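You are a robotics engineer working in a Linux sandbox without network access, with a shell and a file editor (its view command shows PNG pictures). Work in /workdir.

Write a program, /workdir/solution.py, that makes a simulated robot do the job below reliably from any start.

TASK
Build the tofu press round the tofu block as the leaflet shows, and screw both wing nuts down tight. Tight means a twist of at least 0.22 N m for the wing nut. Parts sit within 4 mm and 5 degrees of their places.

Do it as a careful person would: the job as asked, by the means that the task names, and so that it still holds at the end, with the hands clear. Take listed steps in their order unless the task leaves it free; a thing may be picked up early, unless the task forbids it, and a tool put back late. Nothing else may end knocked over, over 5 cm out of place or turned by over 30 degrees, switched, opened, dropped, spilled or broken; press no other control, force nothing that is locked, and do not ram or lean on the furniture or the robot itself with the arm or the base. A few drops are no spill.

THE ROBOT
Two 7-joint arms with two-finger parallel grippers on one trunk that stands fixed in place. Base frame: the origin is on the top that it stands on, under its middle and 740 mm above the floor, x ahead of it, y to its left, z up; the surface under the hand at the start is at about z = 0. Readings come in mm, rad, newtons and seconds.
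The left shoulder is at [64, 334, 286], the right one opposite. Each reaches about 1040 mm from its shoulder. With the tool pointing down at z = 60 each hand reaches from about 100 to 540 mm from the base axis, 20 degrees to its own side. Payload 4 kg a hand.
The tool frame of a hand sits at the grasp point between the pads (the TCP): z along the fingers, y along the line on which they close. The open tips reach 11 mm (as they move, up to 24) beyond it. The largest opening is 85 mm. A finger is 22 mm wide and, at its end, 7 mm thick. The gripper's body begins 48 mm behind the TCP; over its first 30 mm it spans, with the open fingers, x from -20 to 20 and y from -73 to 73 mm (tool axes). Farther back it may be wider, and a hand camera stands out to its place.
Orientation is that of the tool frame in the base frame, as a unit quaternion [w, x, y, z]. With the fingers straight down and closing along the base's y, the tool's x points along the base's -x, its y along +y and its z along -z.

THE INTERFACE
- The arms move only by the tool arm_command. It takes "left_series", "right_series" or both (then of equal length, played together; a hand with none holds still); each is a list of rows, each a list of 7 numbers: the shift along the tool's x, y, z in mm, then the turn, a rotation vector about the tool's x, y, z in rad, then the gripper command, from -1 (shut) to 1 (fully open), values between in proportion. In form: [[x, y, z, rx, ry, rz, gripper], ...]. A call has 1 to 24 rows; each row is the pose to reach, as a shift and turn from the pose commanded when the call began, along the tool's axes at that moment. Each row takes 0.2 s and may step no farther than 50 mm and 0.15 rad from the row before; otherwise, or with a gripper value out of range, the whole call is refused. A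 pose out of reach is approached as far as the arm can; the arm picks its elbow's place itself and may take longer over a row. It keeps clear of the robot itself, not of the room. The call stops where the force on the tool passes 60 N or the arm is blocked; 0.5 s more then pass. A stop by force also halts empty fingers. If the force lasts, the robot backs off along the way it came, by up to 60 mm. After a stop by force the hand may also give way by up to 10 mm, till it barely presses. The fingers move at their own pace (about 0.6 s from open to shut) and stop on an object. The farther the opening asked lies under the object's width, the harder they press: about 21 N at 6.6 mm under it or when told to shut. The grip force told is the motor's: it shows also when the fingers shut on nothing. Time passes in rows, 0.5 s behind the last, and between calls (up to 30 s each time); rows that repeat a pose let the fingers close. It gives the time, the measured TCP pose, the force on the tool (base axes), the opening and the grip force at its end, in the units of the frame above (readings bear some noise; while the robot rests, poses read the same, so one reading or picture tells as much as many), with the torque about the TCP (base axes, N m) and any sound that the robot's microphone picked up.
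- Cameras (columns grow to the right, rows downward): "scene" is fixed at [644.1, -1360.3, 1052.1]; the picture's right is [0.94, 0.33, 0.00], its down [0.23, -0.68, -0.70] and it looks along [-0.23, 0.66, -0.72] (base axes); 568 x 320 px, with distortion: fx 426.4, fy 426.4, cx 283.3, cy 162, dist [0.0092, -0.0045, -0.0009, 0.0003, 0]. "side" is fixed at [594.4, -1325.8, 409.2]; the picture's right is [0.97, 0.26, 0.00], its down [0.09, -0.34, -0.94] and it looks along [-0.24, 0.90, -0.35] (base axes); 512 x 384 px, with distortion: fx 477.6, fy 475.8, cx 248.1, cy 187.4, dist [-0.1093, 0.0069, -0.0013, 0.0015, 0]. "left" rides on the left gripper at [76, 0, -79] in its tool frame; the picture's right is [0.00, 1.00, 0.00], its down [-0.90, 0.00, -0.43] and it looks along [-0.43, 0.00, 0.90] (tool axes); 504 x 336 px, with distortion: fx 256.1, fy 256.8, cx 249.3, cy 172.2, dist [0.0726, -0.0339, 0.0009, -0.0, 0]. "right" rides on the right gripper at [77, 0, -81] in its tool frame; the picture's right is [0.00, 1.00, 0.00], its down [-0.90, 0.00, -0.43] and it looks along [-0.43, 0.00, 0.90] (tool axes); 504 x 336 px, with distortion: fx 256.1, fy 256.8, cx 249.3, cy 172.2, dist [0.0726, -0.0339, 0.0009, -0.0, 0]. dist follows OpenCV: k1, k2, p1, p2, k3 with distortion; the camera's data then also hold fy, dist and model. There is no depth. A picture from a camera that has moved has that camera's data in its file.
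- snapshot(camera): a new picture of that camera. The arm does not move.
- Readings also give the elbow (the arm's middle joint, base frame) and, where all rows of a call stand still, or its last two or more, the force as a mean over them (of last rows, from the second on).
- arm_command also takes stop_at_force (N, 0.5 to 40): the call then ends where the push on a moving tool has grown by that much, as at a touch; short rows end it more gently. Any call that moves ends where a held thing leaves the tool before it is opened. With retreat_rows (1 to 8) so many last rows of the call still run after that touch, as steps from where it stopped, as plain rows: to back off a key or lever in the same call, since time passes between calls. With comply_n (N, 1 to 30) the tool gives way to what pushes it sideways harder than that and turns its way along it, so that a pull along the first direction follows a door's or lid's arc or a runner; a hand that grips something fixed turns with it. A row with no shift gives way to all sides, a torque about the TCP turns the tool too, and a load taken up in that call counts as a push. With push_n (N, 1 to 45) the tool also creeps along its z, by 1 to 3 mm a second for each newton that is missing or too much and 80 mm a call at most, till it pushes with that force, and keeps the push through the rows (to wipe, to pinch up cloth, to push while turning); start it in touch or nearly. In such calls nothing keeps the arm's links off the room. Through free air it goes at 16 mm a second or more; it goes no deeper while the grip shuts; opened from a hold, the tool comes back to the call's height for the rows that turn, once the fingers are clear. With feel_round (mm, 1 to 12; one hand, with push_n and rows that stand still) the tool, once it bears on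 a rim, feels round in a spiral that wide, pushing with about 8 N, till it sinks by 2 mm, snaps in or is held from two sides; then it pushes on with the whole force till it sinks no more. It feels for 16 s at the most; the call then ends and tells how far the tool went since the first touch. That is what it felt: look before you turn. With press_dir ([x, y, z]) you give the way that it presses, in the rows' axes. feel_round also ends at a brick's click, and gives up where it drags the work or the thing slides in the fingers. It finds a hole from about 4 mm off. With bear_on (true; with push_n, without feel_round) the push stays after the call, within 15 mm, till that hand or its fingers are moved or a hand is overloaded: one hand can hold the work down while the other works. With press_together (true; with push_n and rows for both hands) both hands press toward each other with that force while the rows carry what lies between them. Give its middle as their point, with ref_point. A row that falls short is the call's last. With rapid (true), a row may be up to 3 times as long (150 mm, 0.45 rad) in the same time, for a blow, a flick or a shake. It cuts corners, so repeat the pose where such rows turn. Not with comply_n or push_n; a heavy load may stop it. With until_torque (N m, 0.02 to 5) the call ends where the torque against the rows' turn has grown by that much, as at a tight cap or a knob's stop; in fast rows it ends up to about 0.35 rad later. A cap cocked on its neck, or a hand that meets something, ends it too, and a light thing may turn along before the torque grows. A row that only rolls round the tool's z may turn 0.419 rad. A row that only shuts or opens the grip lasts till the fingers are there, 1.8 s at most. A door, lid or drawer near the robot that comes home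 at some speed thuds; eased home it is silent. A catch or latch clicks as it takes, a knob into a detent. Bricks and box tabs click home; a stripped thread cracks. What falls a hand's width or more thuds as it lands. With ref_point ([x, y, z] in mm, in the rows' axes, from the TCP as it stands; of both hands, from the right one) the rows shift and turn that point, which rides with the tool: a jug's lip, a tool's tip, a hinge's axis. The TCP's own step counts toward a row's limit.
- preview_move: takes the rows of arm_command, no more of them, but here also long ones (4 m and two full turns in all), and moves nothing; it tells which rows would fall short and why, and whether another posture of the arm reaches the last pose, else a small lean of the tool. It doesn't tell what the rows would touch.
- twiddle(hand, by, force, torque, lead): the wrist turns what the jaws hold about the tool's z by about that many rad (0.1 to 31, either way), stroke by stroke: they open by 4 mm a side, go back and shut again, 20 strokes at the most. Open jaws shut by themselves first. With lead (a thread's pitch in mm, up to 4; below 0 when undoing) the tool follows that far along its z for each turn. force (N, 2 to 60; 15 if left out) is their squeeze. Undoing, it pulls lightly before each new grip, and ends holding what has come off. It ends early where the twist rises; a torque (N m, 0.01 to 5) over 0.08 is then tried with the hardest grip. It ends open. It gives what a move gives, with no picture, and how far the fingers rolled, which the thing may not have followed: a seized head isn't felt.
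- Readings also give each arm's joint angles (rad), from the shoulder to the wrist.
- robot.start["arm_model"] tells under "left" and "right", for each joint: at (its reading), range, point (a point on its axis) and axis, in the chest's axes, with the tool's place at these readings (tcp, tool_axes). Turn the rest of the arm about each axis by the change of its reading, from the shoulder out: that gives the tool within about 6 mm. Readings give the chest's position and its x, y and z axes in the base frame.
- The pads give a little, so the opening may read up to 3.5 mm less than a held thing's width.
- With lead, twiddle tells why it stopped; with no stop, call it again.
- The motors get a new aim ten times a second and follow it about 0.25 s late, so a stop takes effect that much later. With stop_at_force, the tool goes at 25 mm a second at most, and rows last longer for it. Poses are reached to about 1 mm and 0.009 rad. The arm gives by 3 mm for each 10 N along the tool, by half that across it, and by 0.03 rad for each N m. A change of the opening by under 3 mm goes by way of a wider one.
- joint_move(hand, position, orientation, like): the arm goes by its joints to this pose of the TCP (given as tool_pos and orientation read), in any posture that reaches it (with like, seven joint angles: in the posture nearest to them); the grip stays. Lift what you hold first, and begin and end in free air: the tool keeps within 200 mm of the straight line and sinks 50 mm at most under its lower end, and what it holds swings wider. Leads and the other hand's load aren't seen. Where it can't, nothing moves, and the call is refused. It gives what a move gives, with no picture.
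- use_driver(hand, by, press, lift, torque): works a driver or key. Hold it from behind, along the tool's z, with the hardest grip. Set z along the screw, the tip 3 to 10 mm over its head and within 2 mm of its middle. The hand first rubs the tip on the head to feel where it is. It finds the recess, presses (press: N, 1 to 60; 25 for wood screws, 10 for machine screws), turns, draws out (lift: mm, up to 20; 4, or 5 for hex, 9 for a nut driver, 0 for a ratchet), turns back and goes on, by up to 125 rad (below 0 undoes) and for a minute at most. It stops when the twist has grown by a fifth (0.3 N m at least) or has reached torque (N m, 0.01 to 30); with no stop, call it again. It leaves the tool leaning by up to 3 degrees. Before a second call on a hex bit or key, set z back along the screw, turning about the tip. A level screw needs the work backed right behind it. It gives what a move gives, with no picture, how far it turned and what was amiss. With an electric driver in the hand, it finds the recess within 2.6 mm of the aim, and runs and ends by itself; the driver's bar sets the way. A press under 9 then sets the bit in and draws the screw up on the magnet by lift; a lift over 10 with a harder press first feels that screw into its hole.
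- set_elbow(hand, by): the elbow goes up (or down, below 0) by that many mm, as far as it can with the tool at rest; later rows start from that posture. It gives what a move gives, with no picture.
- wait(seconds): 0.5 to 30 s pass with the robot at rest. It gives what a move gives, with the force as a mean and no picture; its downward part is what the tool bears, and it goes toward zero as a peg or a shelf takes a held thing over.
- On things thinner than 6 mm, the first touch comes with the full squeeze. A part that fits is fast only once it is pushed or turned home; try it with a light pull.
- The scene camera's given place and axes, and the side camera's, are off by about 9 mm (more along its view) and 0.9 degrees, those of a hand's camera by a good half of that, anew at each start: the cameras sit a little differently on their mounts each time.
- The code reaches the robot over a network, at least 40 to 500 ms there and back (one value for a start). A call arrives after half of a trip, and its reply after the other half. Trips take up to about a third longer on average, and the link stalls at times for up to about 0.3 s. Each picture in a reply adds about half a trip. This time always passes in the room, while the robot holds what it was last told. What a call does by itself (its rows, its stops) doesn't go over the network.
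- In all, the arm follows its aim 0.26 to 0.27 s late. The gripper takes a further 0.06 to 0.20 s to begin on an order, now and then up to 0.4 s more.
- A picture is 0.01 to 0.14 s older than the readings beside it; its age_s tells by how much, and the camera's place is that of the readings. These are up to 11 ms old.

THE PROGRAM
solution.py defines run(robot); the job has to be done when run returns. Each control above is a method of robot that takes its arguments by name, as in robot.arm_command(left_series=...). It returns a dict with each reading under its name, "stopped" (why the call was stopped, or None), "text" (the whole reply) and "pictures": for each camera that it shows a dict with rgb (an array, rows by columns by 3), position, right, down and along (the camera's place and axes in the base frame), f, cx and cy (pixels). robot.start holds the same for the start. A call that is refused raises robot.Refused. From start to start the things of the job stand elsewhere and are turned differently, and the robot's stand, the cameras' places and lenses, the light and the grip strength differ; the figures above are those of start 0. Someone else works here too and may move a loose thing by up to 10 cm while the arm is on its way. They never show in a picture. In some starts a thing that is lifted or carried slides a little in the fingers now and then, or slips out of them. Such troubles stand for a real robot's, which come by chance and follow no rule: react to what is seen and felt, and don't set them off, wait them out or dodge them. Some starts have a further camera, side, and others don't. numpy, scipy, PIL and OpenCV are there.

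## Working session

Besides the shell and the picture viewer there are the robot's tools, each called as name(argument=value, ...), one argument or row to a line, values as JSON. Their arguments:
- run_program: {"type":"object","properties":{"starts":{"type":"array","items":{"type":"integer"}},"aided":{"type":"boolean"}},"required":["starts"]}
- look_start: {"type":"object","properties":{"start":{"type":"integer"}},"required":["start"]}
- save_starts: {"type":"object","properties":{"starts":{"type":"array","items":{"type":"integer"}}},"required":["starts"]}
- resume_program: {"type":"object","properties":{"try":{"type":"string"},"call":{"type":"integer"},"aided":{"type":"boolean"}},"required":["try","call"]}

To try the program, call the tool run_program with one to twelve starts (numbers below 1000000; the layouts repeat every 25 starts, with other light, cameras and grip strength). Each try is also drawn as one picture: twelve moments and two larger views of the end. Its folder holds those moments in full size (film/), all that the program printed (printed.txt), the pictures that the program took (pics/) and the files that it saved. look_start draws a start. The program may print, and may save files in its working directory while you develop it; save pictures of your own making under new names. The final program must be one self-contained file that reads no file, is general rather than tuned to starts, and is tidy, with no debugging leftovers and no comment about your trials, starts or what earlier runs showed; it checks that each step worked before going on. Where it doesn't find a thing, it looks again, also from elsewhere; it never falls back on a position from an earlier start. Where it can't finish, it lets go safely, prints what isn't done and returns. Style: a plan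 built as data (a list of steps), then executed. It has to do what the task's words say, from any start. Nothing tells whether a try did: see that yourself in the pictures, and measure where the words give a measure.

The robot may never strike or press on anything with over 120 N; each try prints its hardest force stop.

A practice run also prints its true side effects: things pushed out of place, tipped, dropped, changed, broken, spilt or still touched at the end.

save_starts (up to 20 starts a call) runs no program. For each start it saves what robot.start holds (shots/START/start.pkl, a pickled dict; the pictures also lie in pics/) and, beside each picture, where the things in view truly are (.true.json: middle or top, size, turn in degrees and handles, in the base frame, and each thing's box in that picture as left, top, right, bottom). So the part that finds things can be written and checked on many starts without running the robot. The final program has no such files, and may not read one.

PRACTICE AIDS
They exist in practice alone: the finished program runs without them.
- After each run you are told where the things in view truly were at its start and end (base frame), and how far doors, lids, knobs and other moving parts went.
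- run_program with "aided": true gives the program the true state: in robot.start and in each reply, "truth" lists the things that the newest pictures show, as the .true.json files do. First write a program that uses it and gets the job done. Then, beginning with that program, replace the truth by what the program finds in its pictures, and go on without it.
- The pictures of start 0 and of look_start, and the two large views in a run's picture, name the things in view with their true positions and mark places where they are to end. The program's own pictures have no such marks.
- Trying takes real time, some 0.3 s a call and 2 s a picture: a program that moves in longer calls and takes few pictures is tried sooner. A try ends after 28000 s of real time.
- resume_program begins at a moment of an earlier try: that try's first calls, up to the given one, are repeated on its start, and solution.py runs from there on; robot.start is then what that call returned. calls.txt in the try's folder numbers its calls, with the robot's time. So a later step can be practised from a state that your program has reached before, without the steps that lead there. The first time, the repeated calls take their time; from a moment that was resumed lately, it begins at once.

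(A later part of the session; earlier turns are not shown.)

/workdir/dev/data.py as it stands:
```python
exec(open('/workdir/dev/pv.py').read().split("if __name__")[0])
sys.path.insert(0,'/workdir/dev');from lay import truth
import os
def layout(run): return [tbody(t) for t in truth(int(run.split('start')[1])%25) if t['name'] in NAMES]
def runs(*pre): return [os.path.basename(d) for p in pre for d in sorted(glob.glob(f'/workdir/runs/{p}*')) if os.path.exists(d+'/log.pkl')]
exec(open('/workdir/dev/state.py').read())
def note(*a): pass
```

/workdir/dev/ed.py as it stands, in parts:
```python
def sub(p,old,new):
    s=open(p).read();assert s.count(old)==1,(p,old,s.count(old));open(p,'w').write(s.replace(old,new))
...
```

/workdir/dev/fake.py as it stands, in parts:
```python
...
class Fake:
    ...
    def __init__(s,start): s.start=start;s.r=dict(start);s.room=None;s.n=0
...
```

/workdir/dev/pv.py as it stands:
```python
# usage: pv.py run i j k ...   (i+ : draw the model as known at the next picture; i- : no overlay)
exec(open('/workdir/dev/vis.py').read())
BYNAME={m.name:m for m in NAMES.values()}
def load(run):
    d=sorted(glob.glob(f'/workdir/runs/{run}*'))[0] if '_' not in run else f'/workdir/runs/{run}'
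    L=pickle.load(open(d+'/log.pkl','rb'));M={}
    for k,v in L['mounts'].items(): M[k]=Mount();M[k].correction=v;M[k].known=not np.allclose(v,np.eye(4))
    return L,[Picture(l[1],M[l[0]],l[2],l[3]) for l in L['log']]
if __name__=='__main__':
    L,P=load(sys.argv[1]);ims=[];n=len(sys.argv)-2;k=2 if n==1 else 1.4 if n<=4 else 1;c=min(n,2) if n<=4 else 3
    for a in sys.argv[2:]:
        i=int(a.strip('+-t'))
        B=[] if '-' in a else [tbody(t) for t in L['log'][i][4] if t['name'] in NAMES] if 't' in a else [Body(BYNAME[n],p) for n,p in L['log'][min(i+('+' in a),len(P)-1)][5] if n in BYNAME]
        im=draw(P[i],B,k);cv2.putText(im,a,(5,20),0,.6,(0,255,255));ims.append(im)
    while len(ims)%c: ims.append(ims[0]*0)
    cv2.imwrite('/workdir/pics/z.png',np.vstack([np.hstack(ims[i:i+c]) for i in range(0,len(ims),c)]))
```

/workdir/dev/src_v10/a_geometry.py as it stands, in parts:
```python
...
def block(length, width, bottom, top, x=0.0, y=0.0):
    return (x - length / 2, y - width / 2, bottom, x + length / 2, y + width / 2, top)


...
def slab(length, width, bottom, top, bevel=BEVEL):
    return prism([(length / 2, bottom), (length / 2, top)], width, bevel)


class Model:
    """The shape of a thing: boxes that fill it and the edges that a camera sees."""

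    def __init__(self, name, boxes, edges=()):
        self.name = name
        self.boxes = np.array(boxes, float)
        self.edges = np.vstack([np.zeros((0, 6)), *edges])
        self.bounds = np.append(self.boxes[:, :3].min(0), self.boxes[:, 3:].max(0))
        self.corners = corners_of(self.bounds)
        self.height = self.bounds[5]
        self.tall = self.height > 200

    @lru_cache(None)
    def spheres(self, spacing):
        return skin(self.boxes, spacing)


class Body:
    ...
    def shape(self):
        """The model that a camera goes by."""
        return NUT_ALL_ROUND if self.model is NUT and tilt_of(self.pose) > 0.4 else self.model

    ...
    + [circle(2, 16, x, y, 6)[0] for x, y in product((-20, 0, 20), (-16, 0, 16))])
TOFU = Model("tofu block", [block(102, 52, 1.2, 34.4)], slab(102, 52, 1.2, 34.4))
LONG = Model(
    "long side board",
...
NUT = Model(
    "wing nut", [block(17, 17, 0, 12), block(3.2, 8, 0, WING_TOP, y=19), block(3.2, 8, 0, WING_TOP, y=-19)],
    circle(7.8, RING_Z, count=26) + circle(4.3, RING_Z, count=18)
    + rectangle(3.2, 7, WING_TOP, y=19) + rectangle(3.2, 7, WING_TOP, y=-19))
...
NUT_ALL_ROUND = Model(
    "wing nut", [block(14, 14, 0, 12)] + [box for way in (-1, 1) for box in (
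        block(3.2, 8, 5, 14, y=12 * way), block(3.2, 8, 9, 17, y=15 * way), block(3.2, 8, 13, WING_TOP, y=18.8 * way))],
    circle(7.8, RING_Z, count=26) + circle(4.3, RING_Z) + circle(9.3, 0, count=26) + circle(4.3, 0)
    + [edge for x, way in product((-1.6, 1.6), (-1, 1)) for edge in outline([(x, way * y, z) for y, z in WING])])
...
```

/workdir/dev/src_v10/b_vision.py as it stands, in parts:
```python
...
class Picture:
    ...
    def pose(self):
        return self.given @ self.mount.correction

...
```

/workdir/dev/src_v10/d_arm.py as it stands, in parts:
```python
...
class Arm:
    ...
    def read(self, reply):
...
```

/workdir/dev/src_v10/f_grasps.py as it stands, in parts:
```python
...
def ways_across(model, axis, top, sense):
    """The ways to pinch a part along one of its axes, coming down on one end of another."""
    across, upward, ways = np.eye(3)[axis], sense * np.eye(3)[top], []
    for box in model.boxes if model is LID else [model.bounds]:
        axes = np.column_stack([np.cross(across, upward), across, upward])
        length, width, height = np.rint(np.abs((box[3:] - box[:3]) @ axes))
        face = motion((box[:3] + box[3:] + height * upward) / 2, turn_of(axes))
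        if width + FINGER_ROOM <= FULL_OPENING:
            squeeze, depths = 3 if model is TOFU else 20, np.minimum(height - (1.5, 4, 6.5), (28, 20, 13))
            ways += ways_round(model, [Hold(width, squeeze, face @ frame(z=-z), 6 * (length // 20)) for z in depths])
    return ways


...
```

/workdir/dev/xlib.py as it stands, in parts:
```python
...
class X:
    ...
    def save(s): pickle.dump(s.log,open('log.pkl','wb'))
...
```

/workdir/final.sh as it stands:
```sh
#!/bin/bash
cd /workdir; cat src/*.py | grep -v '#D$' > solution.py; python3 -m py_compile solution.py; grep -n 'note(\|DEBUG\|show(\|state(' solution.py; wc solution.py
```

View /workdir/runs/039_start908/film.png

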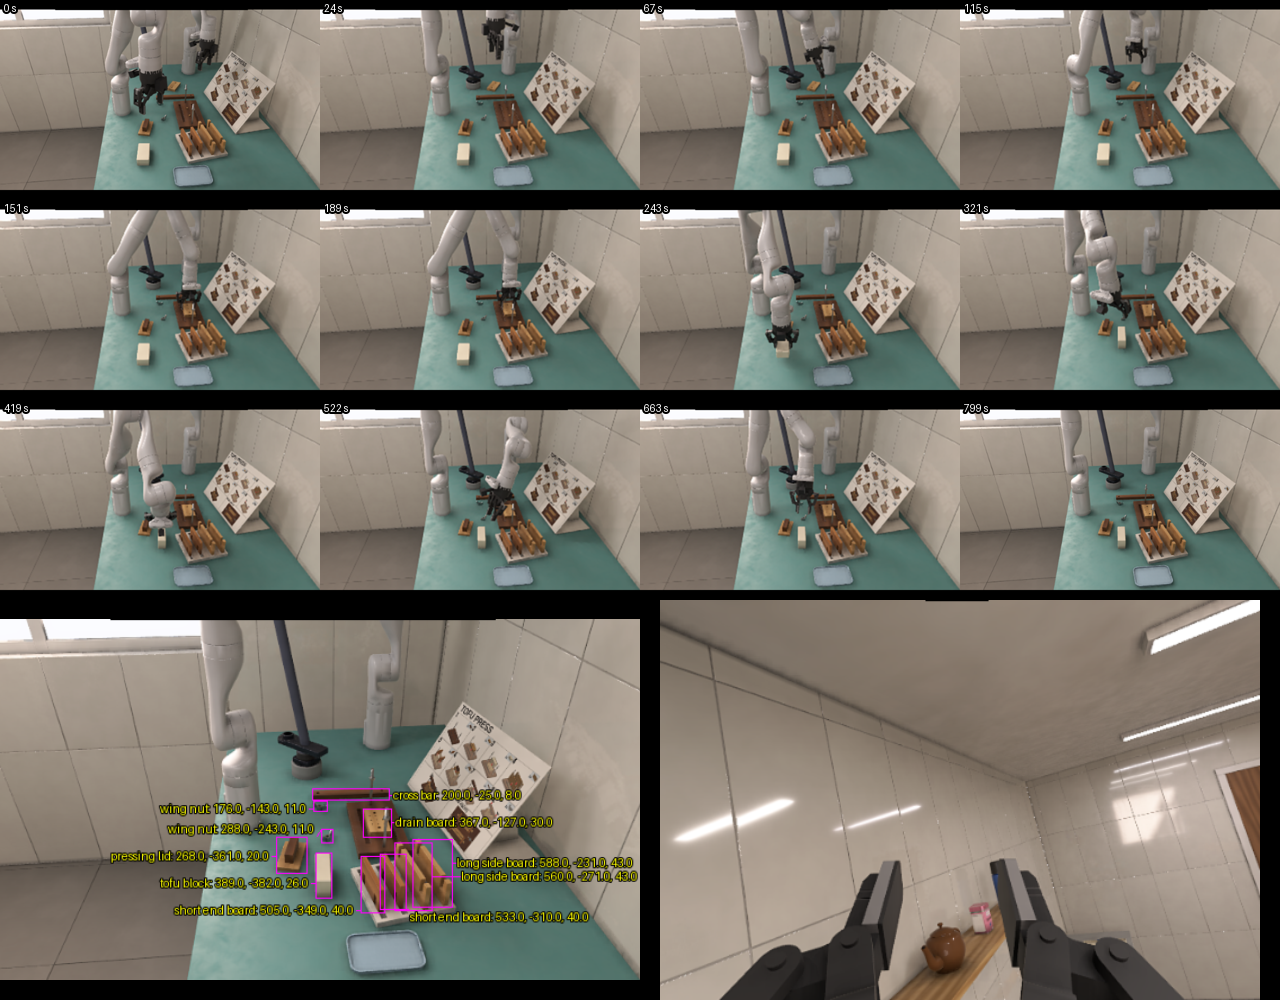

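```bash
cd /workdir && ls runs/039_start908/pics | head -200 | tr '\n' ' '; echo; cut -c1-200 runs/039_start908/calls.txt | sed -n 70,180p; cat dev/logged.py
```

```text
000_left.json 000_left.png 000_right.json 000_right.png 000_scene.json 000_scene.png 000_side.json 000_side.png 009_right.json 009_right.png 012_right.json 012_right.png 015_right.json 015_right.png 018_right.json 018_right.png 021_right.json 021_right.png 024_right.json 024_right.png 027_right.json 027_right.png 030_right.json 030_right.png 034_right.json 034_right.png 041_right.json 041_right.png 045_right.json 045_right.png 053_right.json 053_right.png 055_right.json 055_right.png 085_right.json 085_right.png 087_right.json 087_right.png 100_right.json 100_right.png 105_right.json 105_right.png 111_right.json 111_right.png 114_right.json 114_right.png 123_right.json 123_right.png 125_right.json 125_right.png 128_right.json 128_right.png 131_right.json 131_right.png 133_right.json 133_right.png 136_right.json 136_right.png 140_right.json 140_right.png 146_right.json 146_right.png 152_right.json 152_right.png 157_right.json 157_right.png 168_left.json 168_left.png 170_left.json 170_left.png 172_left.json 172_left.png 175_left.json 175_left.png 178_left.json 178_left.png 184_left.json 184_left.png 192_left.json 192_left.png 198_left.json 198_left.png 207_left.json 207_left.png 210_left.json 210_left.png 214_left.json 214_left.png 223_left.json 223_left.png 229_left.json 229_left.png 241_right.json 241_right.png 246_right.json 246_right.png 255_right.json 255_right.png 260_right.json 260_right.png 269_right.json 269_right.png 274_right.json 274_right.png 
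70 189.0 s arm_command
71 190.0 s arm_command
72 193.1 s arm_command
73 194.5 s arm_command
74 196.1 s arm_command
75 198.2 s arm_command
76 200.2 s arm_command
77 202.7 s joint_move
78 204.6 s arm_command
79 204.9 s snapshot
80 206.7 s arm_command
81 210.4 s joint_move
82 212.8 s arm_command
83 213.1 s snapshot
84 214.9 s arm_command
85 216.4 s arm_command
86 230.8 s joint_move
87 236.0 s arm_command
88 236.3 s snapshot
89 239.3 s arm_command
90 241.0 s arm_command
91 241.3 s snapshot
92 243.5 s arm_command
93 245.6 s arm_command
94 248.8 s joint_move
95 250.8 s arm_command
96 252.5 s arm_command
97 267.3 s joint_move
98 267.7 s snapshot
99 275.0 s joint_move
100 275.4 s snapshot
101 282.1 s joint_move
102 282.4 s snapshot
103 301.0 s joint_move
104 301.3 s snapshot
105 309.1 s joint_move
106 309.4 s snapshot
107 321.1 s joint_move
108 321.5 s snapshot
109 343.6 s joint_move
110 345.5 s arm_command
111 345.9 s snapshot
112 353.7 s arm_command
113 355.1 s arm_command
114 369.1 s joint_move
115 373.8 s arm_command
116 374.1 s snapshot
117 376.4 s arm_command
118 384.8 s arm_command
119 386.5 s joint_move
120 388.8 s arm_command
121 389.2 s snapshot
122 390.6 s arm_command
123 391.9 s arm_command
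124 401.6 s joint_move
125 406.3 s arm_command
126 406.6 s snapshot
127 408.8 s arm_command
128 419.4 s arm_command
129 421.9 s joint_move
130 423.9 s joint_move
131 425.6 s joint_move
132 429.8 s joint_move
133 433.8 s joint_move
134 442.6 s arm_command
135 442.9 s snapshot
136 447.9 s joint_move
137 448.2 s snapshot
138 453.4 s joint_move
139 453.7 s snapshot
140 466.0 s joint_move
141 466.3 s snapshot
142 471.2 s joint_move
143 473.1 s arm_command
144 473.4 s snapshot
145 482.3 s arm_command
146 483.6 s arm_command
147 489.4 s joint_move
148 494.2 s arm_command
149 494.5 s snapshot
150 497.4 s arm_command
151 499.3 s arm_command
152 500.8 s arm_command
153 502.8 s arm_command
154 513.3 s arm_command
155 518.1 s joint_move
156 519.9 s arm_command
157 520.2 s snapshot
158 521.6 s arm_command
159 522.9 s arm_command
160 529.1 s joint_move
161 534.0 s arm_command
162 534.3 s snapshot
163 537.3 s arm_command
164 539.2 s arm_command
165 540.7 s arm_command
166 542.7 s arm_command
167 556.4 s arm_command
168 558.6 s joint_move
169 561.0 s arm_command
170 561.3 s snapshot
171 562.8 s arm_command
172 567.2 s joint_move
173 567.5 s snapshot
174 568.9 s arm_command
175 574.7 s joint_move
176 579.4 s arm_command
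177 579.6 s snapshot
178 582.5 s arm_command
179 584.0 s arm_command
180 585.6 s arm_command
_run=run;_init=Builder.__init__;ROOM=[]
def _keep(self,robot): _init(self,robot);ROOM.append(self)
Builder.__init__=_keep
def _pic(self):
    r=self.robot.snapshot(camera=self.side);d=r['pictures'][self.side]
    LOG.append((self.side,d,self.pose,self.opening,r.get('truth'),[(b.model.name,b.pose) for b in ROOM[0].things],self.held and (self.held.model.name,ROOM[0].first_grip)));return Picture(d,self.mount,self.pose,self.opening)
Arm.picture=_pic
def run(robot):
    t0=time.process_time()
    try: _run(Spy(robot))
    except Exception: note('CRASH',traceback.format_exc())
    finally:
        note('cpu',round(time.process_time()-t0))
        pickle.dump(dict(log=LOG,start=robot.start,mounts={a.side:a.mount.correction for a in ROOM[0].arms}),open('log.pkl','wb'));open('notes.txt','w').write('\n'.join(NOTES)+'\n')
```

```bash
cd /workdir; python3 - <<'E'
from PIL import Image, ImageDraw
names="136_right 140_right 146_right 152_right 157_right 184_left 192_left 198_left 207_left".split()
W,H=504,336
im=Image.new('RGB',(3*W,3*H))
for i,n in enumerate(names):
    p=Image.open(f'runs/039_start908/pics/{n}.png').convert('RGB');ImageDraw.Draw(p).text((4,4),n,fill=(255,0,0));im.paste(p,((i%3)*W,(i//3)*H))
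im.save('pics/z.png')
E
cat dev/common.py; cat dev/resume.py; cat dev/x6.py; cat dev/inject.py; cat dev/ed.py
```

```text
import pickle,time,traceback
np.set_printoptions(suppress=True,linewidth=200)
NAMES={'press base':BASE,'tofu press leaflet':LEAFLET,'drain board':DRAIN,'tofu block':TOFU,'long side board':LONG,'short end board':SHORT,'pressing lid':LID,'cross bar':BAR,'wing nut':NUT,'board stand':STAND,'oblong saucer':SAUCER}
def tbody(t):
    m=NAMES[t['name']];return Body(m,frame(*t['centre'][:2],t['foot_top_z'][0],np.radians(t['yaw']+(90 if m in(LONG,SHORT,NUT) else 0))))
def show(T): return np.r_[T[:3,3].round(2),np.degrees(turn_of(T)).round(2)]+0.
NOTES=[];CALLS=[0];LOG=[]
def note(*a): NOTES.append(f'{CALLS[0]} p{len(LOG)-1} '+' '.join(map(str,a)))
class Spy:
    def __init__(s,r): s.r=r;s.start=r.start;s.Refused=r.Refused
    def __getattr__(s,n):
        def f(**k):
            CALLS[0]+=1;s.last=getattr(s.r,n)(**k);return s.last
        return f
# ./build.sh dev/common.py dev/logged.py dev/state.py dev/resume.py dev/xN.py ; xN sets WHERE=(run,pic) and trial(room)
def _run(robot):
    L=pickle.load(open(f'/workdir/runs/{WHERE[0]}/log.pkl','rb'));robot.start=robot.r.start=L['start'];room=Builder(robot);rebuild(room,*WHERE)
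    r=robot.wait(seconds=.5)
    for a in room.arms:
        a.read(r);a.aim=a.pose;a.width=a.opening
        if a.pose[2,3]>900: room.parked.add(a)
    trial(room)
WHERE=('029_start330',121)
def trial(room):
    done={s.title:None for s in PLAN[:9]};failures=Counter()
    while (left:=steps_left(room,done)) and failures[left[0].title]<5:
        step=left[0];note(step.title)
        try: done[step.title]=step.skill(room,step)
        except Trouble as t:
            note('TROUBLE',t);failures[step.title]+=1;room.back_off()
# practice only: let go of some parts on the way (random), or lay them over on the table, then let the program recover
_travel=Room.travel;PICK={}
def _tr(self,arm,goal,way=None):
    if not PICK:
        rng=PICK['rng']=np.random.default_rng(int(self.robot.start['pictures']['right']['rgb'].sum()))
        for m,how in CHOOSE(rng): PICK[m]=how
        note('NOTE inject',[(m.name,h) for m,h in PICK.items() if m!='rng'])
    if arm.held and arm.held.model in PICK:
        body=arm.held;how=PICK.pop(body.model);rng=PICK['rng']
        if how=='drop':
            top,post=self.route(arm,arm.pose,arm.angles,goal);u=rng.random();step=np.array([0,0,15.])
            if u<.2: arm.line(between(arm.aim,top,5*u))
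            elif u>.8: _travel(self,arm,goal);step*=0
            else:
                arm.line(top);q0=arm.angles;self.swing(arm,q0+(u-.2)/.6*(post[0]-q0));step=(goal[:3,3]-self.origin[:3,3])*(1,1,0);step*=rng.uniform(3,15)/norm(step)
            arm.held=None;arm.width=min(85,arm.opening+8);arm.play([frame(*step*i)@arm.aim for i in(1,2,3)])
        else:
            rest=motion(rotation=(0,1.3,0) if body.model is NUT else (.5 if body.model in(LONG,SHORT) else 1.1,0,0))
            def places():
                for s in sorted(self.spots,key=lambda s:norm(s-body.pose[:3,3])):
                    if clearance(np.array([(*s,60 if body.model is NUT else 120)]),self.obstacles(body),5)>=5:
                        for y,r in product(rng.permutation(8),(rest,inverse(rest))): yield tool_for(arm,frame(*s,y*.8)@raised(r,3-apply(r,body.model.corners)[:,2].min()))
            g=next((g for g,_ in zip(places(),range(600)) if hand_gap(self,arm,body,HOLDS[body.model][0].width+10,g,HOVER)>6 and self.route(arm,arm.pose,arm.angles,g)),None)
            if g is None: note('NOTE no place to lay');return _travel(self,arm,goal,way)
            _travel(self,arm,g);arm.held=None;arm.fingers(60);arm.line(arm.aim@frame(z=-60),8)
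        body.lost=True;raise Trouble(f'INJECTED {how} {body.model.name} {body.pose[:3,3].round()}')
    _travel(self,arm,goal,way)
Room.travel=_tr
_rec=Builder.recover
def _re(self,body,seat):
    r=_rec(self,body,seat);T=[t for l in LOG[-3:] for t in l[4] or [] if t['name']==body.model.name]
    if T: t=min(T,key=lambda t:norm(body.middle()-t['centre']));note('NOTE truth off',round(norm(body.middle()-t['centre']),1),'tilt',t['tilt'],'z',t['foot_top_z'])
    return r
Builder.recover=_re
def CHOOSE(rng):
    M=[DRAIN,TOFU,LONG,LONG,SHORT,SHORT,LID,LID,BAR]
    return [(M[rng.integers(9)],'lay'),(NUT,'lay')]
def sub(p,old,new):
    s=open(p).read();assert s.count(old)==1,(p,old,s.count(old));open(p,'w').write(s.replace(old,new))
def between(p,a,b,new):
    s=open(p).read();i=s.index(a);j=s.index(b,i) if b else len(s);open(p,'w').write(s[:i]+new+s[j:])
A,B,C,D,E,F,G,H,I=sorted(__import__('glob').glob('/workdir/src/*.py'))[:9]
```

View /workdir/pics/z.png

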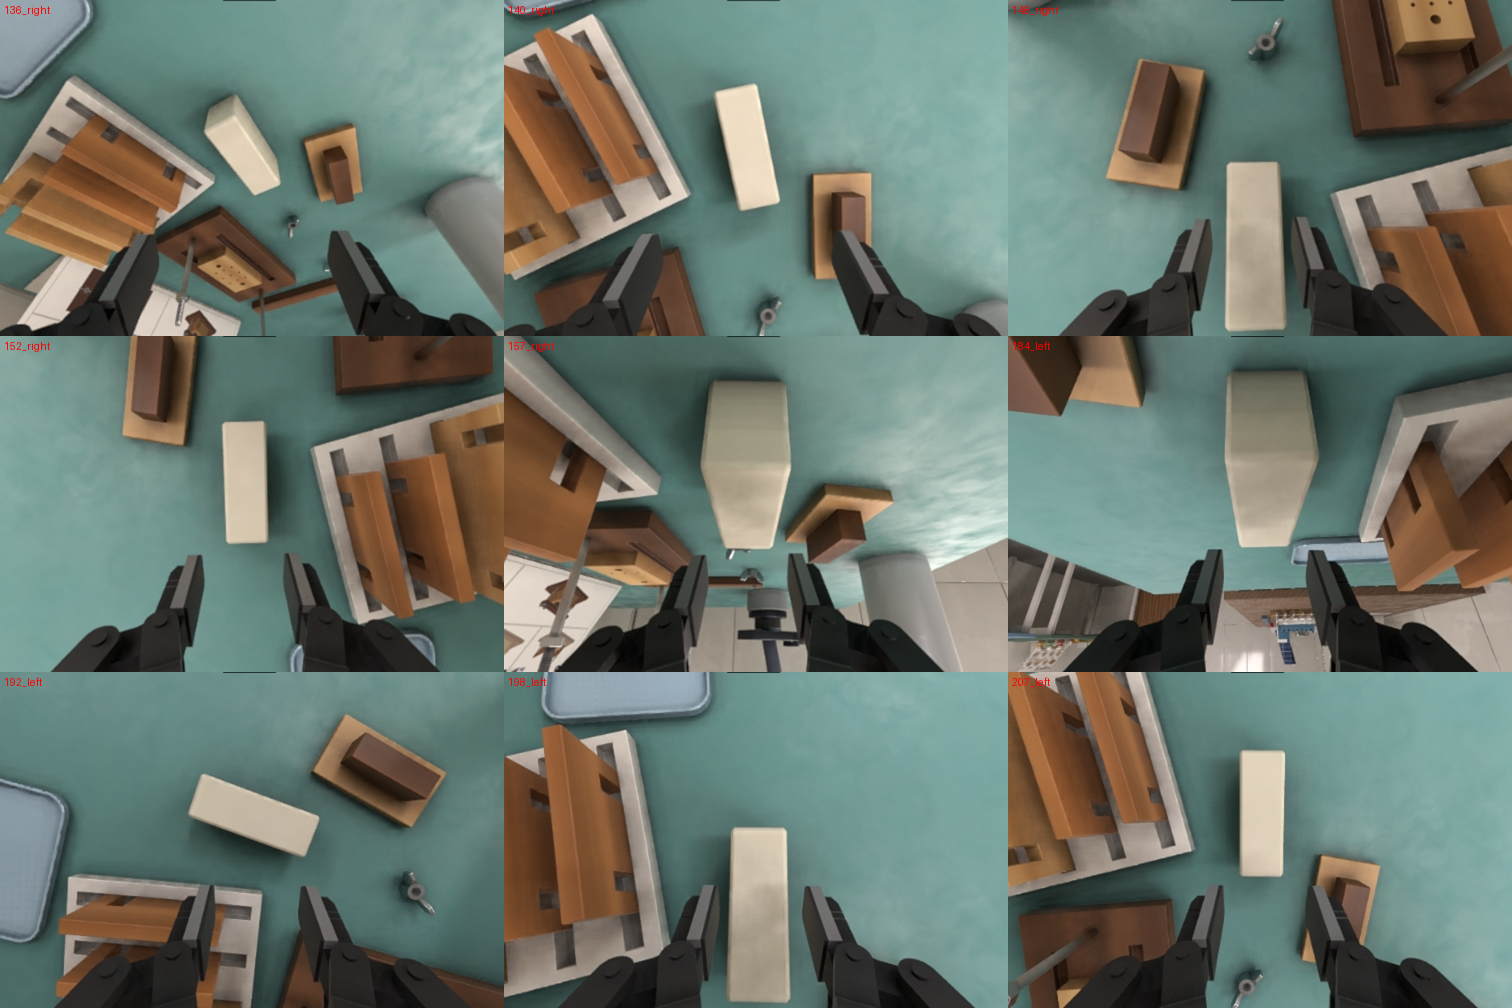

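```bash
cd /workdir && grep -h 'NOTE inject' runs/029_*/notes.txt runs/026_*/notes.txt | cut -c1-200; cat > solution.py <<'E'
def run(robot):
    s=robot.start
    print(s['left_opening'],s['left_grasp_force'],s['left_tool_pos'],s['left_contact_force'])
E
cat dev/state.py; cat dev/t8.py; cat dev/mv.py; cat dev/sum.py
```

```text
13 p3 NOTE inject [('pressing lid', 'lay'), ('wing nut', 'lay')]
13 p3 NOTE inject [('long side board', 'lay'), ('wing nut', 'lay')]
13 p3 NOTE inject [('long side board', 'lay'), ('wing nut', 'lay')]
13 p3 NOTE inject [('drain board', 'lay'), ('wing nut', 'lay')]
13 p3 NOTE inject [('long side board', 'lay'), ('wing nut', 'lay')]
13 p3 NOTE inject [('long side board', 'lay'), ('wing nut', 'lay')]
13 p3 NOTE inject [('drain board', 'lay'), ('wing nut', 'lay')]
13 p3 NOTE inject [('short end board', 'lay'), ('wing nut', 'lay')]
13 p3 NOTE inject [('tofu block', 'drop'), ('wing nut', 'drop'), ('long side board', 'drop')]
13 p3 NOTE inject [('short end board', 'lay'), ('wing nut', 'drop')]
13 p3 NOTE inject [('drain board', 'drop'), ('wing nut', 'drop'), ('short end board', 'lay')]
13 p3 NOTE inject [('pressing lid', 'drop'), ('wing nut', 'drop'), ('long side board', 'drop')]
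13 p3 NOTE inject [('drain board', 'drop'), ('wing nut', 'drop'), ('short end board', 'lay')]
13 p3 NOTE inject [('cross bar', 'drop'), ('wing nut', 'drop'), ('long side board', 'lay')]
13 p3 NOTE inject [('cross bar', 'drop'), ('wing nut', 'drop'), ('long side board', 'drop')]
13 p3 NOTE inject [('pressing lid', 'drop'), ('wing nut', 'drop'), ('long side board', 'lay')]
37 p11 NOTE inject [('long side board', 'drop'), ('wing nut', 'drop'), ('short end board', 'drop')]
13 p3 NOTE inject [('pressing lid', 'drop'), ('wing nut', 'drop'), ('long side board', 'lay')]
def rebuild(room,run,pic):
    """room state as known at picture `pic` of a run"""
    L=pickle.load(open(f'/workdir/runs/{run}/log.pkl','rb'));BY={m.name:m for m in NAMES.values()};l=L['log'][pic]
    for a in room.arms: a.mount.correction=L['mounts'][a.side];a.mount.known=not np.allclose(a.mount.correction,np.eye(4))
    room.things=[Body(BY[n],p) for n,p in l[5]]
    room.base,room.stand=([b for b in room.things if b.model is m][0] for m in(BASE,STAND))
    room.base.load=[b for b in room.things if b.pose[2,3]>12 and tilt_of(b.pose)<.1 and apart(b.pose,room.base.pose)<105]
    room.stand.load=[b for b in room.things if b.model in(LONG,SHORT) and b.pose[2,3]<8]
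    E=[float(x.split()[-1]) for x in open(f'/workdir/runs/{run}/notes.txt') if ' wall ' in x and 'NOTE' not in x][-3:] or [680,400,700]
    B=[p for l_ in L['log'][min(8,pic):] for n,p in l_[5] if n==BASE.name][0]
    if abs(yaw_of(inverse(B)@room.base.pose))>2: B=B@frame(yaw=np.pi)
    room.walls=[Body(WALL,B@frame(*frame(yaw=y)[:3,1]*e,y)) for y,e in zip((-np.pi/2,0,np.pi/2),E)]
    room.spots=apply(B,[(x,y,0) for x in np.arange(-E[2]+100,E[0]-99,40) for y in np.arange(-340,E[1]-99,40)])
    return L
def offline(run,pic):
    class R: pass
    o=R();o.start=pickle.load(open(f'/workdir/runs/{run}/log.pkl','rb'))['start'];room=Builder(o);L=rebuild(room,run,pic);l=L['log'][pic]
    for a in room.arms:
        if a.side==l[0]: a.pose=a.aim=l[2];a.opening=l[3];a.angles=a.chain.solve(a.pose,-.1);arm=a
        else:
            out=room.homes[a][:2,3]-a.chain.shoulder[:2];a.angles=np.array([0,*PARKED,0.]);a.angles[0]=a.chain.senses[0]*np.arctan2(out[1],out[0]);a.pose=a.aim=a.chain.forward(a.angles)[2];room.parked.add(a)
    return room,arm
def gaps(room,arm,q):
    s=arm.spheres(q);o=room.other(arm);b=o.spheres(o.angles,45.)
    G={f'{x.model.name}':round(clearance(s,[x],99)) for x in sorted(room.obstacles(arm.held),key=lambda x:-clearance(s,[x],99))};G['other']=round((cdist(s[:,:3],b[:,:3])-s[:,3:]-b[:,3]).min())-19
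    return {k:v for k,v in G.items() if v<16}
# offline grasp planning for fallen parts: t8.py 025 | t8.py 026:303:40 ...
exec(open('/workdir/dev/data.py').read())
def chain(room,body,o):
    m=body.model;st=[s for s in PLAN if s.model is m and not any(b.model is m and apart(b.pose,room.base.pose@s.seat)<3 and b is not body for b in room.things)][0];t0=time.time()
    goals=[room.base.pose@st.seat@frame(yaw=y) for y in(np.arange(12)*np.pi/6 if m is NUT else(0,np.pi))];rise=max(st.hover+15,HOVER)
    o+=f' {m.name[:5]} tilt {np.degrees(tilt_of(body.pose)):.0f} z {body.middle()[2]:.0f}:';deg=lambda T:round(180-np.degrees(tilt_of(T)))
    for _ in range(5):
        direct=lambda:best_grasp(room,body,ways_of(HOLDS[m]),goals,rise)
        g=not keeled(body.pose) and direct() or relay_grasp(room,body,goals,rise) or direct()
        if not g: o+=' STUCK';break
        a=g.arm;b=room.other(a);out=room.homes[b][:2,3]-b.chain.shoulder[:2];b.angles=np.array([b.chain.senses[0]*np.arctan2(out[1],out[0]),*PARKED,0.])
        a.held,a.grip,a.opening=body,inverse(g.carried),g.hold.width;s=raised(body.pose@g.tool,HOVER);q=a.chain.solve(s,0)
        ok=q is not None and room.route(a,s,q,raised(g.goal@g.carried,HOVER));a.held=None
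        o+=f' {a.side[0]} w{g.hold.width:.0f} {deg(body.pose@g.tool)}>{deg(g.goal@g.carried)} rest{180-deg(g.goal)} c{g.cost:.1f}{"" if ok else " NOROUTE"};';body.pose=g.goal
        if any(g.goal is x for x in goals): break
        if m in SELF_RIGHTING and tilt_of(g.goal)<.9: body.pose=frame(*g.goal[:2,3],0,yaw_of(g.goal))
    return o+f' {time.time()-t0:.0f}s'
def one(run):
    if ':' in run:
        r,s,p=run.split(':');room,arm=offline(f'{r}_start{s}',int(p));B=room.base.pose
        odd=[b for b in room.things if b.model in HOLDS and (tilt_of(b.pose)>.03 or b.pose[2,3]>8) and not any(s.model is b.model and sits_at(b,B@s.seat) for s in PLAN)]
        return chain(room,odd[0],run)
    out=[]
    for pic,(name,pose) in sorted(pickle.load(open(f'/tmp/fallen_{run}.pkl','rb')).items()):
        m=NAMES[name]
        if tilt_of(pose)<.06 and pose[2,3]<8: continue
        room,arm=offline(run,pic);body=Body(m,pose);room.things.append(body)
        if m in(DRAIN,TOFU,BAR) and tilt_of(pose)>np.pi/2: body.pose=pose@motion((0,0,m.height),(np.pi,0,0))
        out.append(chain(room,body,f'{run[9:]} p{pic}'))
    return '\n'.join(out)
from multiprocessing import Pool
for o in Pool(2).imap(one,[x for a in sys.argv[1:] for x in ([a] if ':' in a else runs(a))]): print(o,flush=True)
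# mv.py run:pic[+-] ... : overlays from several runs -> pics/z.png
exec(open('/workdir/dev/data.py').read())
ims=[]
for a in sys.argv[1:]:
    r,s,p=a.split(':');L,P=load(f'{r}_start{s}');i=int(p.rstrip('+-'))%len(P)
    B=[] if p[-1]=='-' else [Body(BYNAME[n],q) for n,q in L['log'][min(i+('+' in p),len(P)-1)][5]]
    im=draw(P[i],B,1);cv2.putText(im,f'{s}:{i}',(5,20),0,.6,(0,255,255));ims.append(im)
c=min(3,len(ims))
while len(ims)%c: ims.append(ims[0]*0)
cv2.imwrite('/workdir/pics/z.png',np.vstack([np.hstack(ims[i:i+c]) for i in range(0,len(ims),c)]))
# compact summary of notes.txt of runs: python3 dev/sum.py 022
import sys,glob,re
for pre in sys.argv[1:]:
  for d in sorted(glob.glob(f'/workdir/runs/{pre}*')):
    try: L=open(d+'/notes.txt').read().split('\n')
    except: print(d,'no notes');continue
    pecks=[];out=[];lo={};none=0
    for l in L:
        w=l.split()
        if len(w)<3: continue
        if re.match(r'\d+ p-?\d+ [a-z]',l) and w[2] not in('cpu','screw','find','take'): pecks.append(0)
        if w[2] in('peck','pushed') and pecks: pecks[-1]+=1
        if 'TROUBLE' in l or 'CRASH' in l or 'Error' in l or '!!' in l or 'false stop' in l or 'early' in l or 'NOTE' in l: out.append(l[:170])
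        if w[2] in('near','set','follow','slip') and '[' in l:
            v=float(w[-2] if w[2]=='slip' else w[-1]);lo[w[2]]=min(lo.get(w[2],(9,)),(v,w[1]))
        if w[2]=='slip':
            v=[float(x) for x in re.search(r'\[(.*?)\]',l).group(1).split()]
            if abs(v[2])>2 or abs(v[4])>1.5 or abs(v[0])>1.5: out.append(l[:100])
        if w[2]=='found' and 'None' in l: none+=1
    print(d.split('/')[-1],'pecks',*pecks,'| none',none,'|',*[f'{k} {v[0]}@{v[1]}' for k,v in lo.items()],L[-2])
    for o in out: print('    ',o)
```

resume_program(
  try="039_start908",
  call=151,
)

```text
start 908: the program ran to its end; ended at 499 s after 0 calls; force stops 0; side effects: tp tofu is still touched; picture: runs/040_start908/film.png
truly, at the start (base frame, mm): drain board middle [112.0, 78.0, 8.0], turned -74.0 degrees; tofu block middle [394.0, -510.0, 18.0], turned -50.0 degrees; long side board middle [560.0, -271.0, 43.0], turned 55.0 degrees; long side board middle [588.0, -231.0, 43.0], turned 55.0 degrees; short end board middle [505.0, -349.0, 40.0], turned 55.0 degrees; short end board middle [533.0, -310.0, 40.0], turned 55.0 degrees; pressing lid middle [268.0, -361.0, 20.0], turned -59.0 degrees; cross bar middle [200.0, -25.0, 8.0], turned 44.0 degrees; wing nut middle [176.0, -143.0, 11.0], turned 9.0 degrees; wing nut middle [288.0, -243.0, 11.0], turned -89.0 degrees; tofu press leaflet middle [527.0, 92.0, 133.0], turned -37.0 degrees; press base middle [368.0, -127.0, 71.0], turned -45.0 degrees; oblong saucer middle [619.0, -463.0, 5.0], turned 45.0 degrees; board stand middle [547.0, -290.0, 8.0], turned -35.0 degrees
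truly, at the end (base frame, mm): drain board middle [367.0, -127.0, 30.0], turned -45.0 degrees; tofu block middle [389.0, -382.0, 26.0], turned -49.0 degrees; long side board middle [560.0, -271.0, 43.0], turned 55.0 degrees; long side board middle [588.0, -231.0, 43.0], turned 55.0 degrees; short end board middle [505.0, -349.0, 40.0], turned 55.0 degrees; short end board middle [533.0, -310.0, 40.0], turned 55.0 degrees; pressing lid middle [268.0, -361.0, 20.0], turned -59.0 degrees; cross bar middle [200.0, -25.0, 8.0], turned 44.0 degrees; wing nut middle [176.0, -143.0, 11.0], turned 9.0 degrees; wing nut middle [288.0, -243.0, 11.0], turned -89.0 degrees; board stand middle [547.0, -290.0, 8.0], turned -35.0 degrees; press base middle [367.0, -126.0, 71.0], turned -45.0 degrees; oblong saucer middle [619.0, -463.0, 5.0], turned 45.0 degrees
36.4 31.9 [383.1, -375.8, 47.8] [0.9, -0.9, 2.5]
```

```bash
cd /workdir && grep -c 'no place to lay' runs/029_*/notes.txt; python3 - <<'E'
exec(open('dev/ed.py').read())
import glob
f=[p for p in glob.glob('src/*.py') if 'class Model:' in open(p).read()][0]
sub(f,'''    def __init__(self, name, boxes, edges=()):''','''    def __init__(self, name, boxes, edges=(), bounds=None):''')
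sub(f,'''        self.bounds = np.append(self.boxes[:, :3].min(0), self.boxes[:, 3:].max(0))''','''        self.bounds = np.array(bounds or (*self.boxes[:, :3].min(0), *self.boxes[:, 3:].max(0)), float)''')
sub(f,'''        return NUT_ALL_ROUND if self.model is NUT''','''        if self.model is TOFU:
            return TOFU_SHAPES[np.abs(self.pose[2, :3]).argmax()]
        return NUT_ALL_ROUND if self.model is NUT''')
sub(f,'''TOFU = Model("tofu block", [block(102, 52, 1.2, 34.4)], slab(102, 52, 1.2, 34.4))
''','''# The tofu as it shows with its x, y or z axis upright: the rounded edges take a little off its height.
TOFU_SHAPES = [Model("tofu block", [block(*size)], slab(*size), block(102, 52, 0, 36))
               for size in ((99.2, 52, 0, 36), (102, 49.2, 0, 36), (102, 52, 1.2, 34.4))]
TOFU = TOFU_SHAPES[2]
''')
sub(F,'3 if model is TOFU else 20','4 if model is TOFU else 20')
E
./final.sh; cat dev/data.py; cat dev/fake.py
```

```text
runs/029_start330/notes.txt:2
runs/029_start333/notes.txt:1
runs/029_start335/notes.txt:0
runs/029_start336/notes.txt:2
runs/029_start339/notes.txt:1
runs/029_start342/notes.txt:1
runs/029_start345/notes.txt:2
runs/029_start348/notes.txt:1
  2023  12916 104115 solution.py
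exec(open('/workdir/dev/pv.py').read().split("if __name__")[0])
sys.path.insert(0,'/workdir/dev');from lay import truth
import os
def layout(run): return [tbody(t) for t in truth(int(run.split('start')[1])%25) if t['name'] in NAMES]
def runs(*pre): return [os.path.basename(d) for p in pre for d in sorted(glob.glob(f'/workdir/runs/{p}*')) if os.path.exists(d+'/log.pkl')]
exec(open('/workdir/dev/state.py').read())
def note(*a): pass
# kinematic dry run: fake.py first last   (start>=25: loose things shifted at random)
exec(open('/workdir/dev/data.py').read())
import traceback
OUT=[]
def note(*a):
    if a[0] in('TROUBLE','NOTE'): OUT.append(str(a[1]))
    if a[0]==' grasp': GR.append(f'{a[1][0]}{a[3]}')
class Fake:
    class Refused(Exception): pass
    def __init__(s,start): s.start=start;s.r=dict(start);s.room=None;s.n=0
    def put(s,a,pose,q,w=None):
        s.n+=1;s.r[a.side+'_tool_pos']=pose[:3,3];s.r[a.side+'_orientation']=np.roll(Rotation.from_matrix(pose[:3,:3]).as_quat(),1)
        if q is not None: s.r[a.side+'_joint angles']=q
        elif pose[2,3]<900: OUT.append(f'unreachable row {pose[:3,3].round()}')
        if w is not None:
            near=[h.width for b in s.room.things if b.model in HOLDS and norm(b.middle()-pose[:3,3])<70 for h in HOLDS[b.model] if w<h.width<=a.opening+.1 and b not in s.room.base.load]
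            s.r[a.side+'_opening']=a.opening if a.held else max([w]+near)
        s.r['stopped']=None;s.r['text']='';return s.r
    def arm_command(s,**k):
        a=[a for a in s.room.arms if a.side+'_series' in k][0];R=np.array(k[a.side+'_series']);r=R[-1];p=a.aim@motion(r[:3],r[3:6])
        P=[np.eye(4)]+[motion(r[:3],r[3:6]) for r in R]
        for u,v in zip(P,P[1:]):
            d=inverse(u)@v;t=turn_of(d)
            if norm(d[:3,3])>50 or norm(t)>(.419 if norm(t[:2])<1e-4 else .15) or len(R)>24: raise s.Refused('row too long')
        return s.put(a,p,a.angles if distance(p,a.pose)<.01 else a.chain.solve(p,-.02),(r[6]+1)*42.5)
    def joint_move(s,hand,like,**k):
        a=[a for a in s.room.arms if a.side==hand][0];return s.put(a,a.chain.forward(like)[2],like)
    def snapshot(s,camera): return s.start
def carry_out(b,st):
    for _ in range(4):
        try: st.skill(b,st);return True
        except Trouble as t: note('TROUBLE',t);b.back_off()
def one(n):
    global GR;OUT.clear();GR=[];t0=time.time();rng=np.random.default_rng(n)
    rb=Fake(pickle.load(open(f'/workdir/shots/{n%25}/start.pkl','rb')));room=rb.room=Builder(rb)
    T=[tbody(t) for t in truth(n%25) if t['name'] in NAMES]
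    if not any(b.model is STAND for b in T): T.append(Body(STAND,frame(*np.mean([b.pose[:2,3] for b in T if b.model in(LONG,SHORT)],0),0,yaw_of([b for b in T if b.model is LONG][0].pose))))
    def survey(self,_):
        self.things=T;self.base,self.stand=([b for b in T if b.model is m][0] for m in(BASE,STAND));self.stand.load=[b for b in T if b.model in(LONG,SHORT)]
        B=self.base.pose;S=apply(inverse(B),[a.chain.shoulder for a in self.arms])
        E=[max(e,(S@frame(yaw=y)[:3,1]).max()+75) for y,e in zip((-np.pi/2,0,np.pi/2),(rng.uniform(640,720),rng.uniform(380,420),rng.uniform(520,700)))]
        self.walls=[Body(WALL,B@frame(*frame(yaw=y)[:3,1]*e,y)) for y,e in zip((-np.pi/2,0,np.pi/2),E)]
        self.spots=apply(B,[(x,y,0) for x in np.arange(-E[2]+100,E[0]-99,40) for y in np.arange(-340,E[1]-99,40)])
        for b in T:
            if n>=25 and b.model in(DRAIN,TOFU,LID,BAR,NUT) and rng.random()<.4:
                for _ in range(20):
                    a=rng.uniform(0,7);p=frame(*b.pose[:2,3]+rng.uniform(40,100)*np.array([np.cos(a),np.sin(a)]),0,yaw_of(b.pose)+rng.normal()*.2)
                    if clearance(placed(p,b.model.spheres(6.)),self.obstacles(b),25)>=25 and min(norm(p[:2,3]-a.chain.shoulder[:2]) for a in self.arms)<790: b.pose=p;break
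        self.learn_mount(self.arms[0])
    G=globals();G.update(calibrate=lambda P,*a:setattr(P[0].mount,'known',True),support=lambda*a:1,fit=lambda*a,**k:1,snap=lambda*a,**k:1,print=lambda*a:0)
    def drive(arm,fork,n=[0]): arm.roll(STROKE-rolled(arm,fork));n[0]+=1;return n[0]%13==0
    G['drive']=drive;Builder.recognise=lambda*a:True;ok=True
    try:
        for st in [PLAN[0]._replace(skill=survey)]+PLAN[1:]:
            if st.model and sum(b.model is st.model for b in T)<(2 if st.model in(NUT,LONG,SHORT) else 1): GR.append('?');continue
            if not carry_out(room,st): ok=st.title;break
    except Exception: ok=traceback.format_exc()
    del G['print']
    return f"{n} {'ok' if ok is True else 'FAIL '+ok} {' '.join(GR)} {time.time()-t0:.0f}s "+str({o:OUT.count(o) for o in OUT} or '')
if __name__=='__main__':
    from multiprocessing import Pool;cv2.setNumThreads(1)
    for o in Pool(2).imap(one,range(int(sys.argv[1]),int(sys.argv[2])) if len(sys.argv)==3 else map(int,sys.argv[1].split(','))): print(o,flush=True)
```

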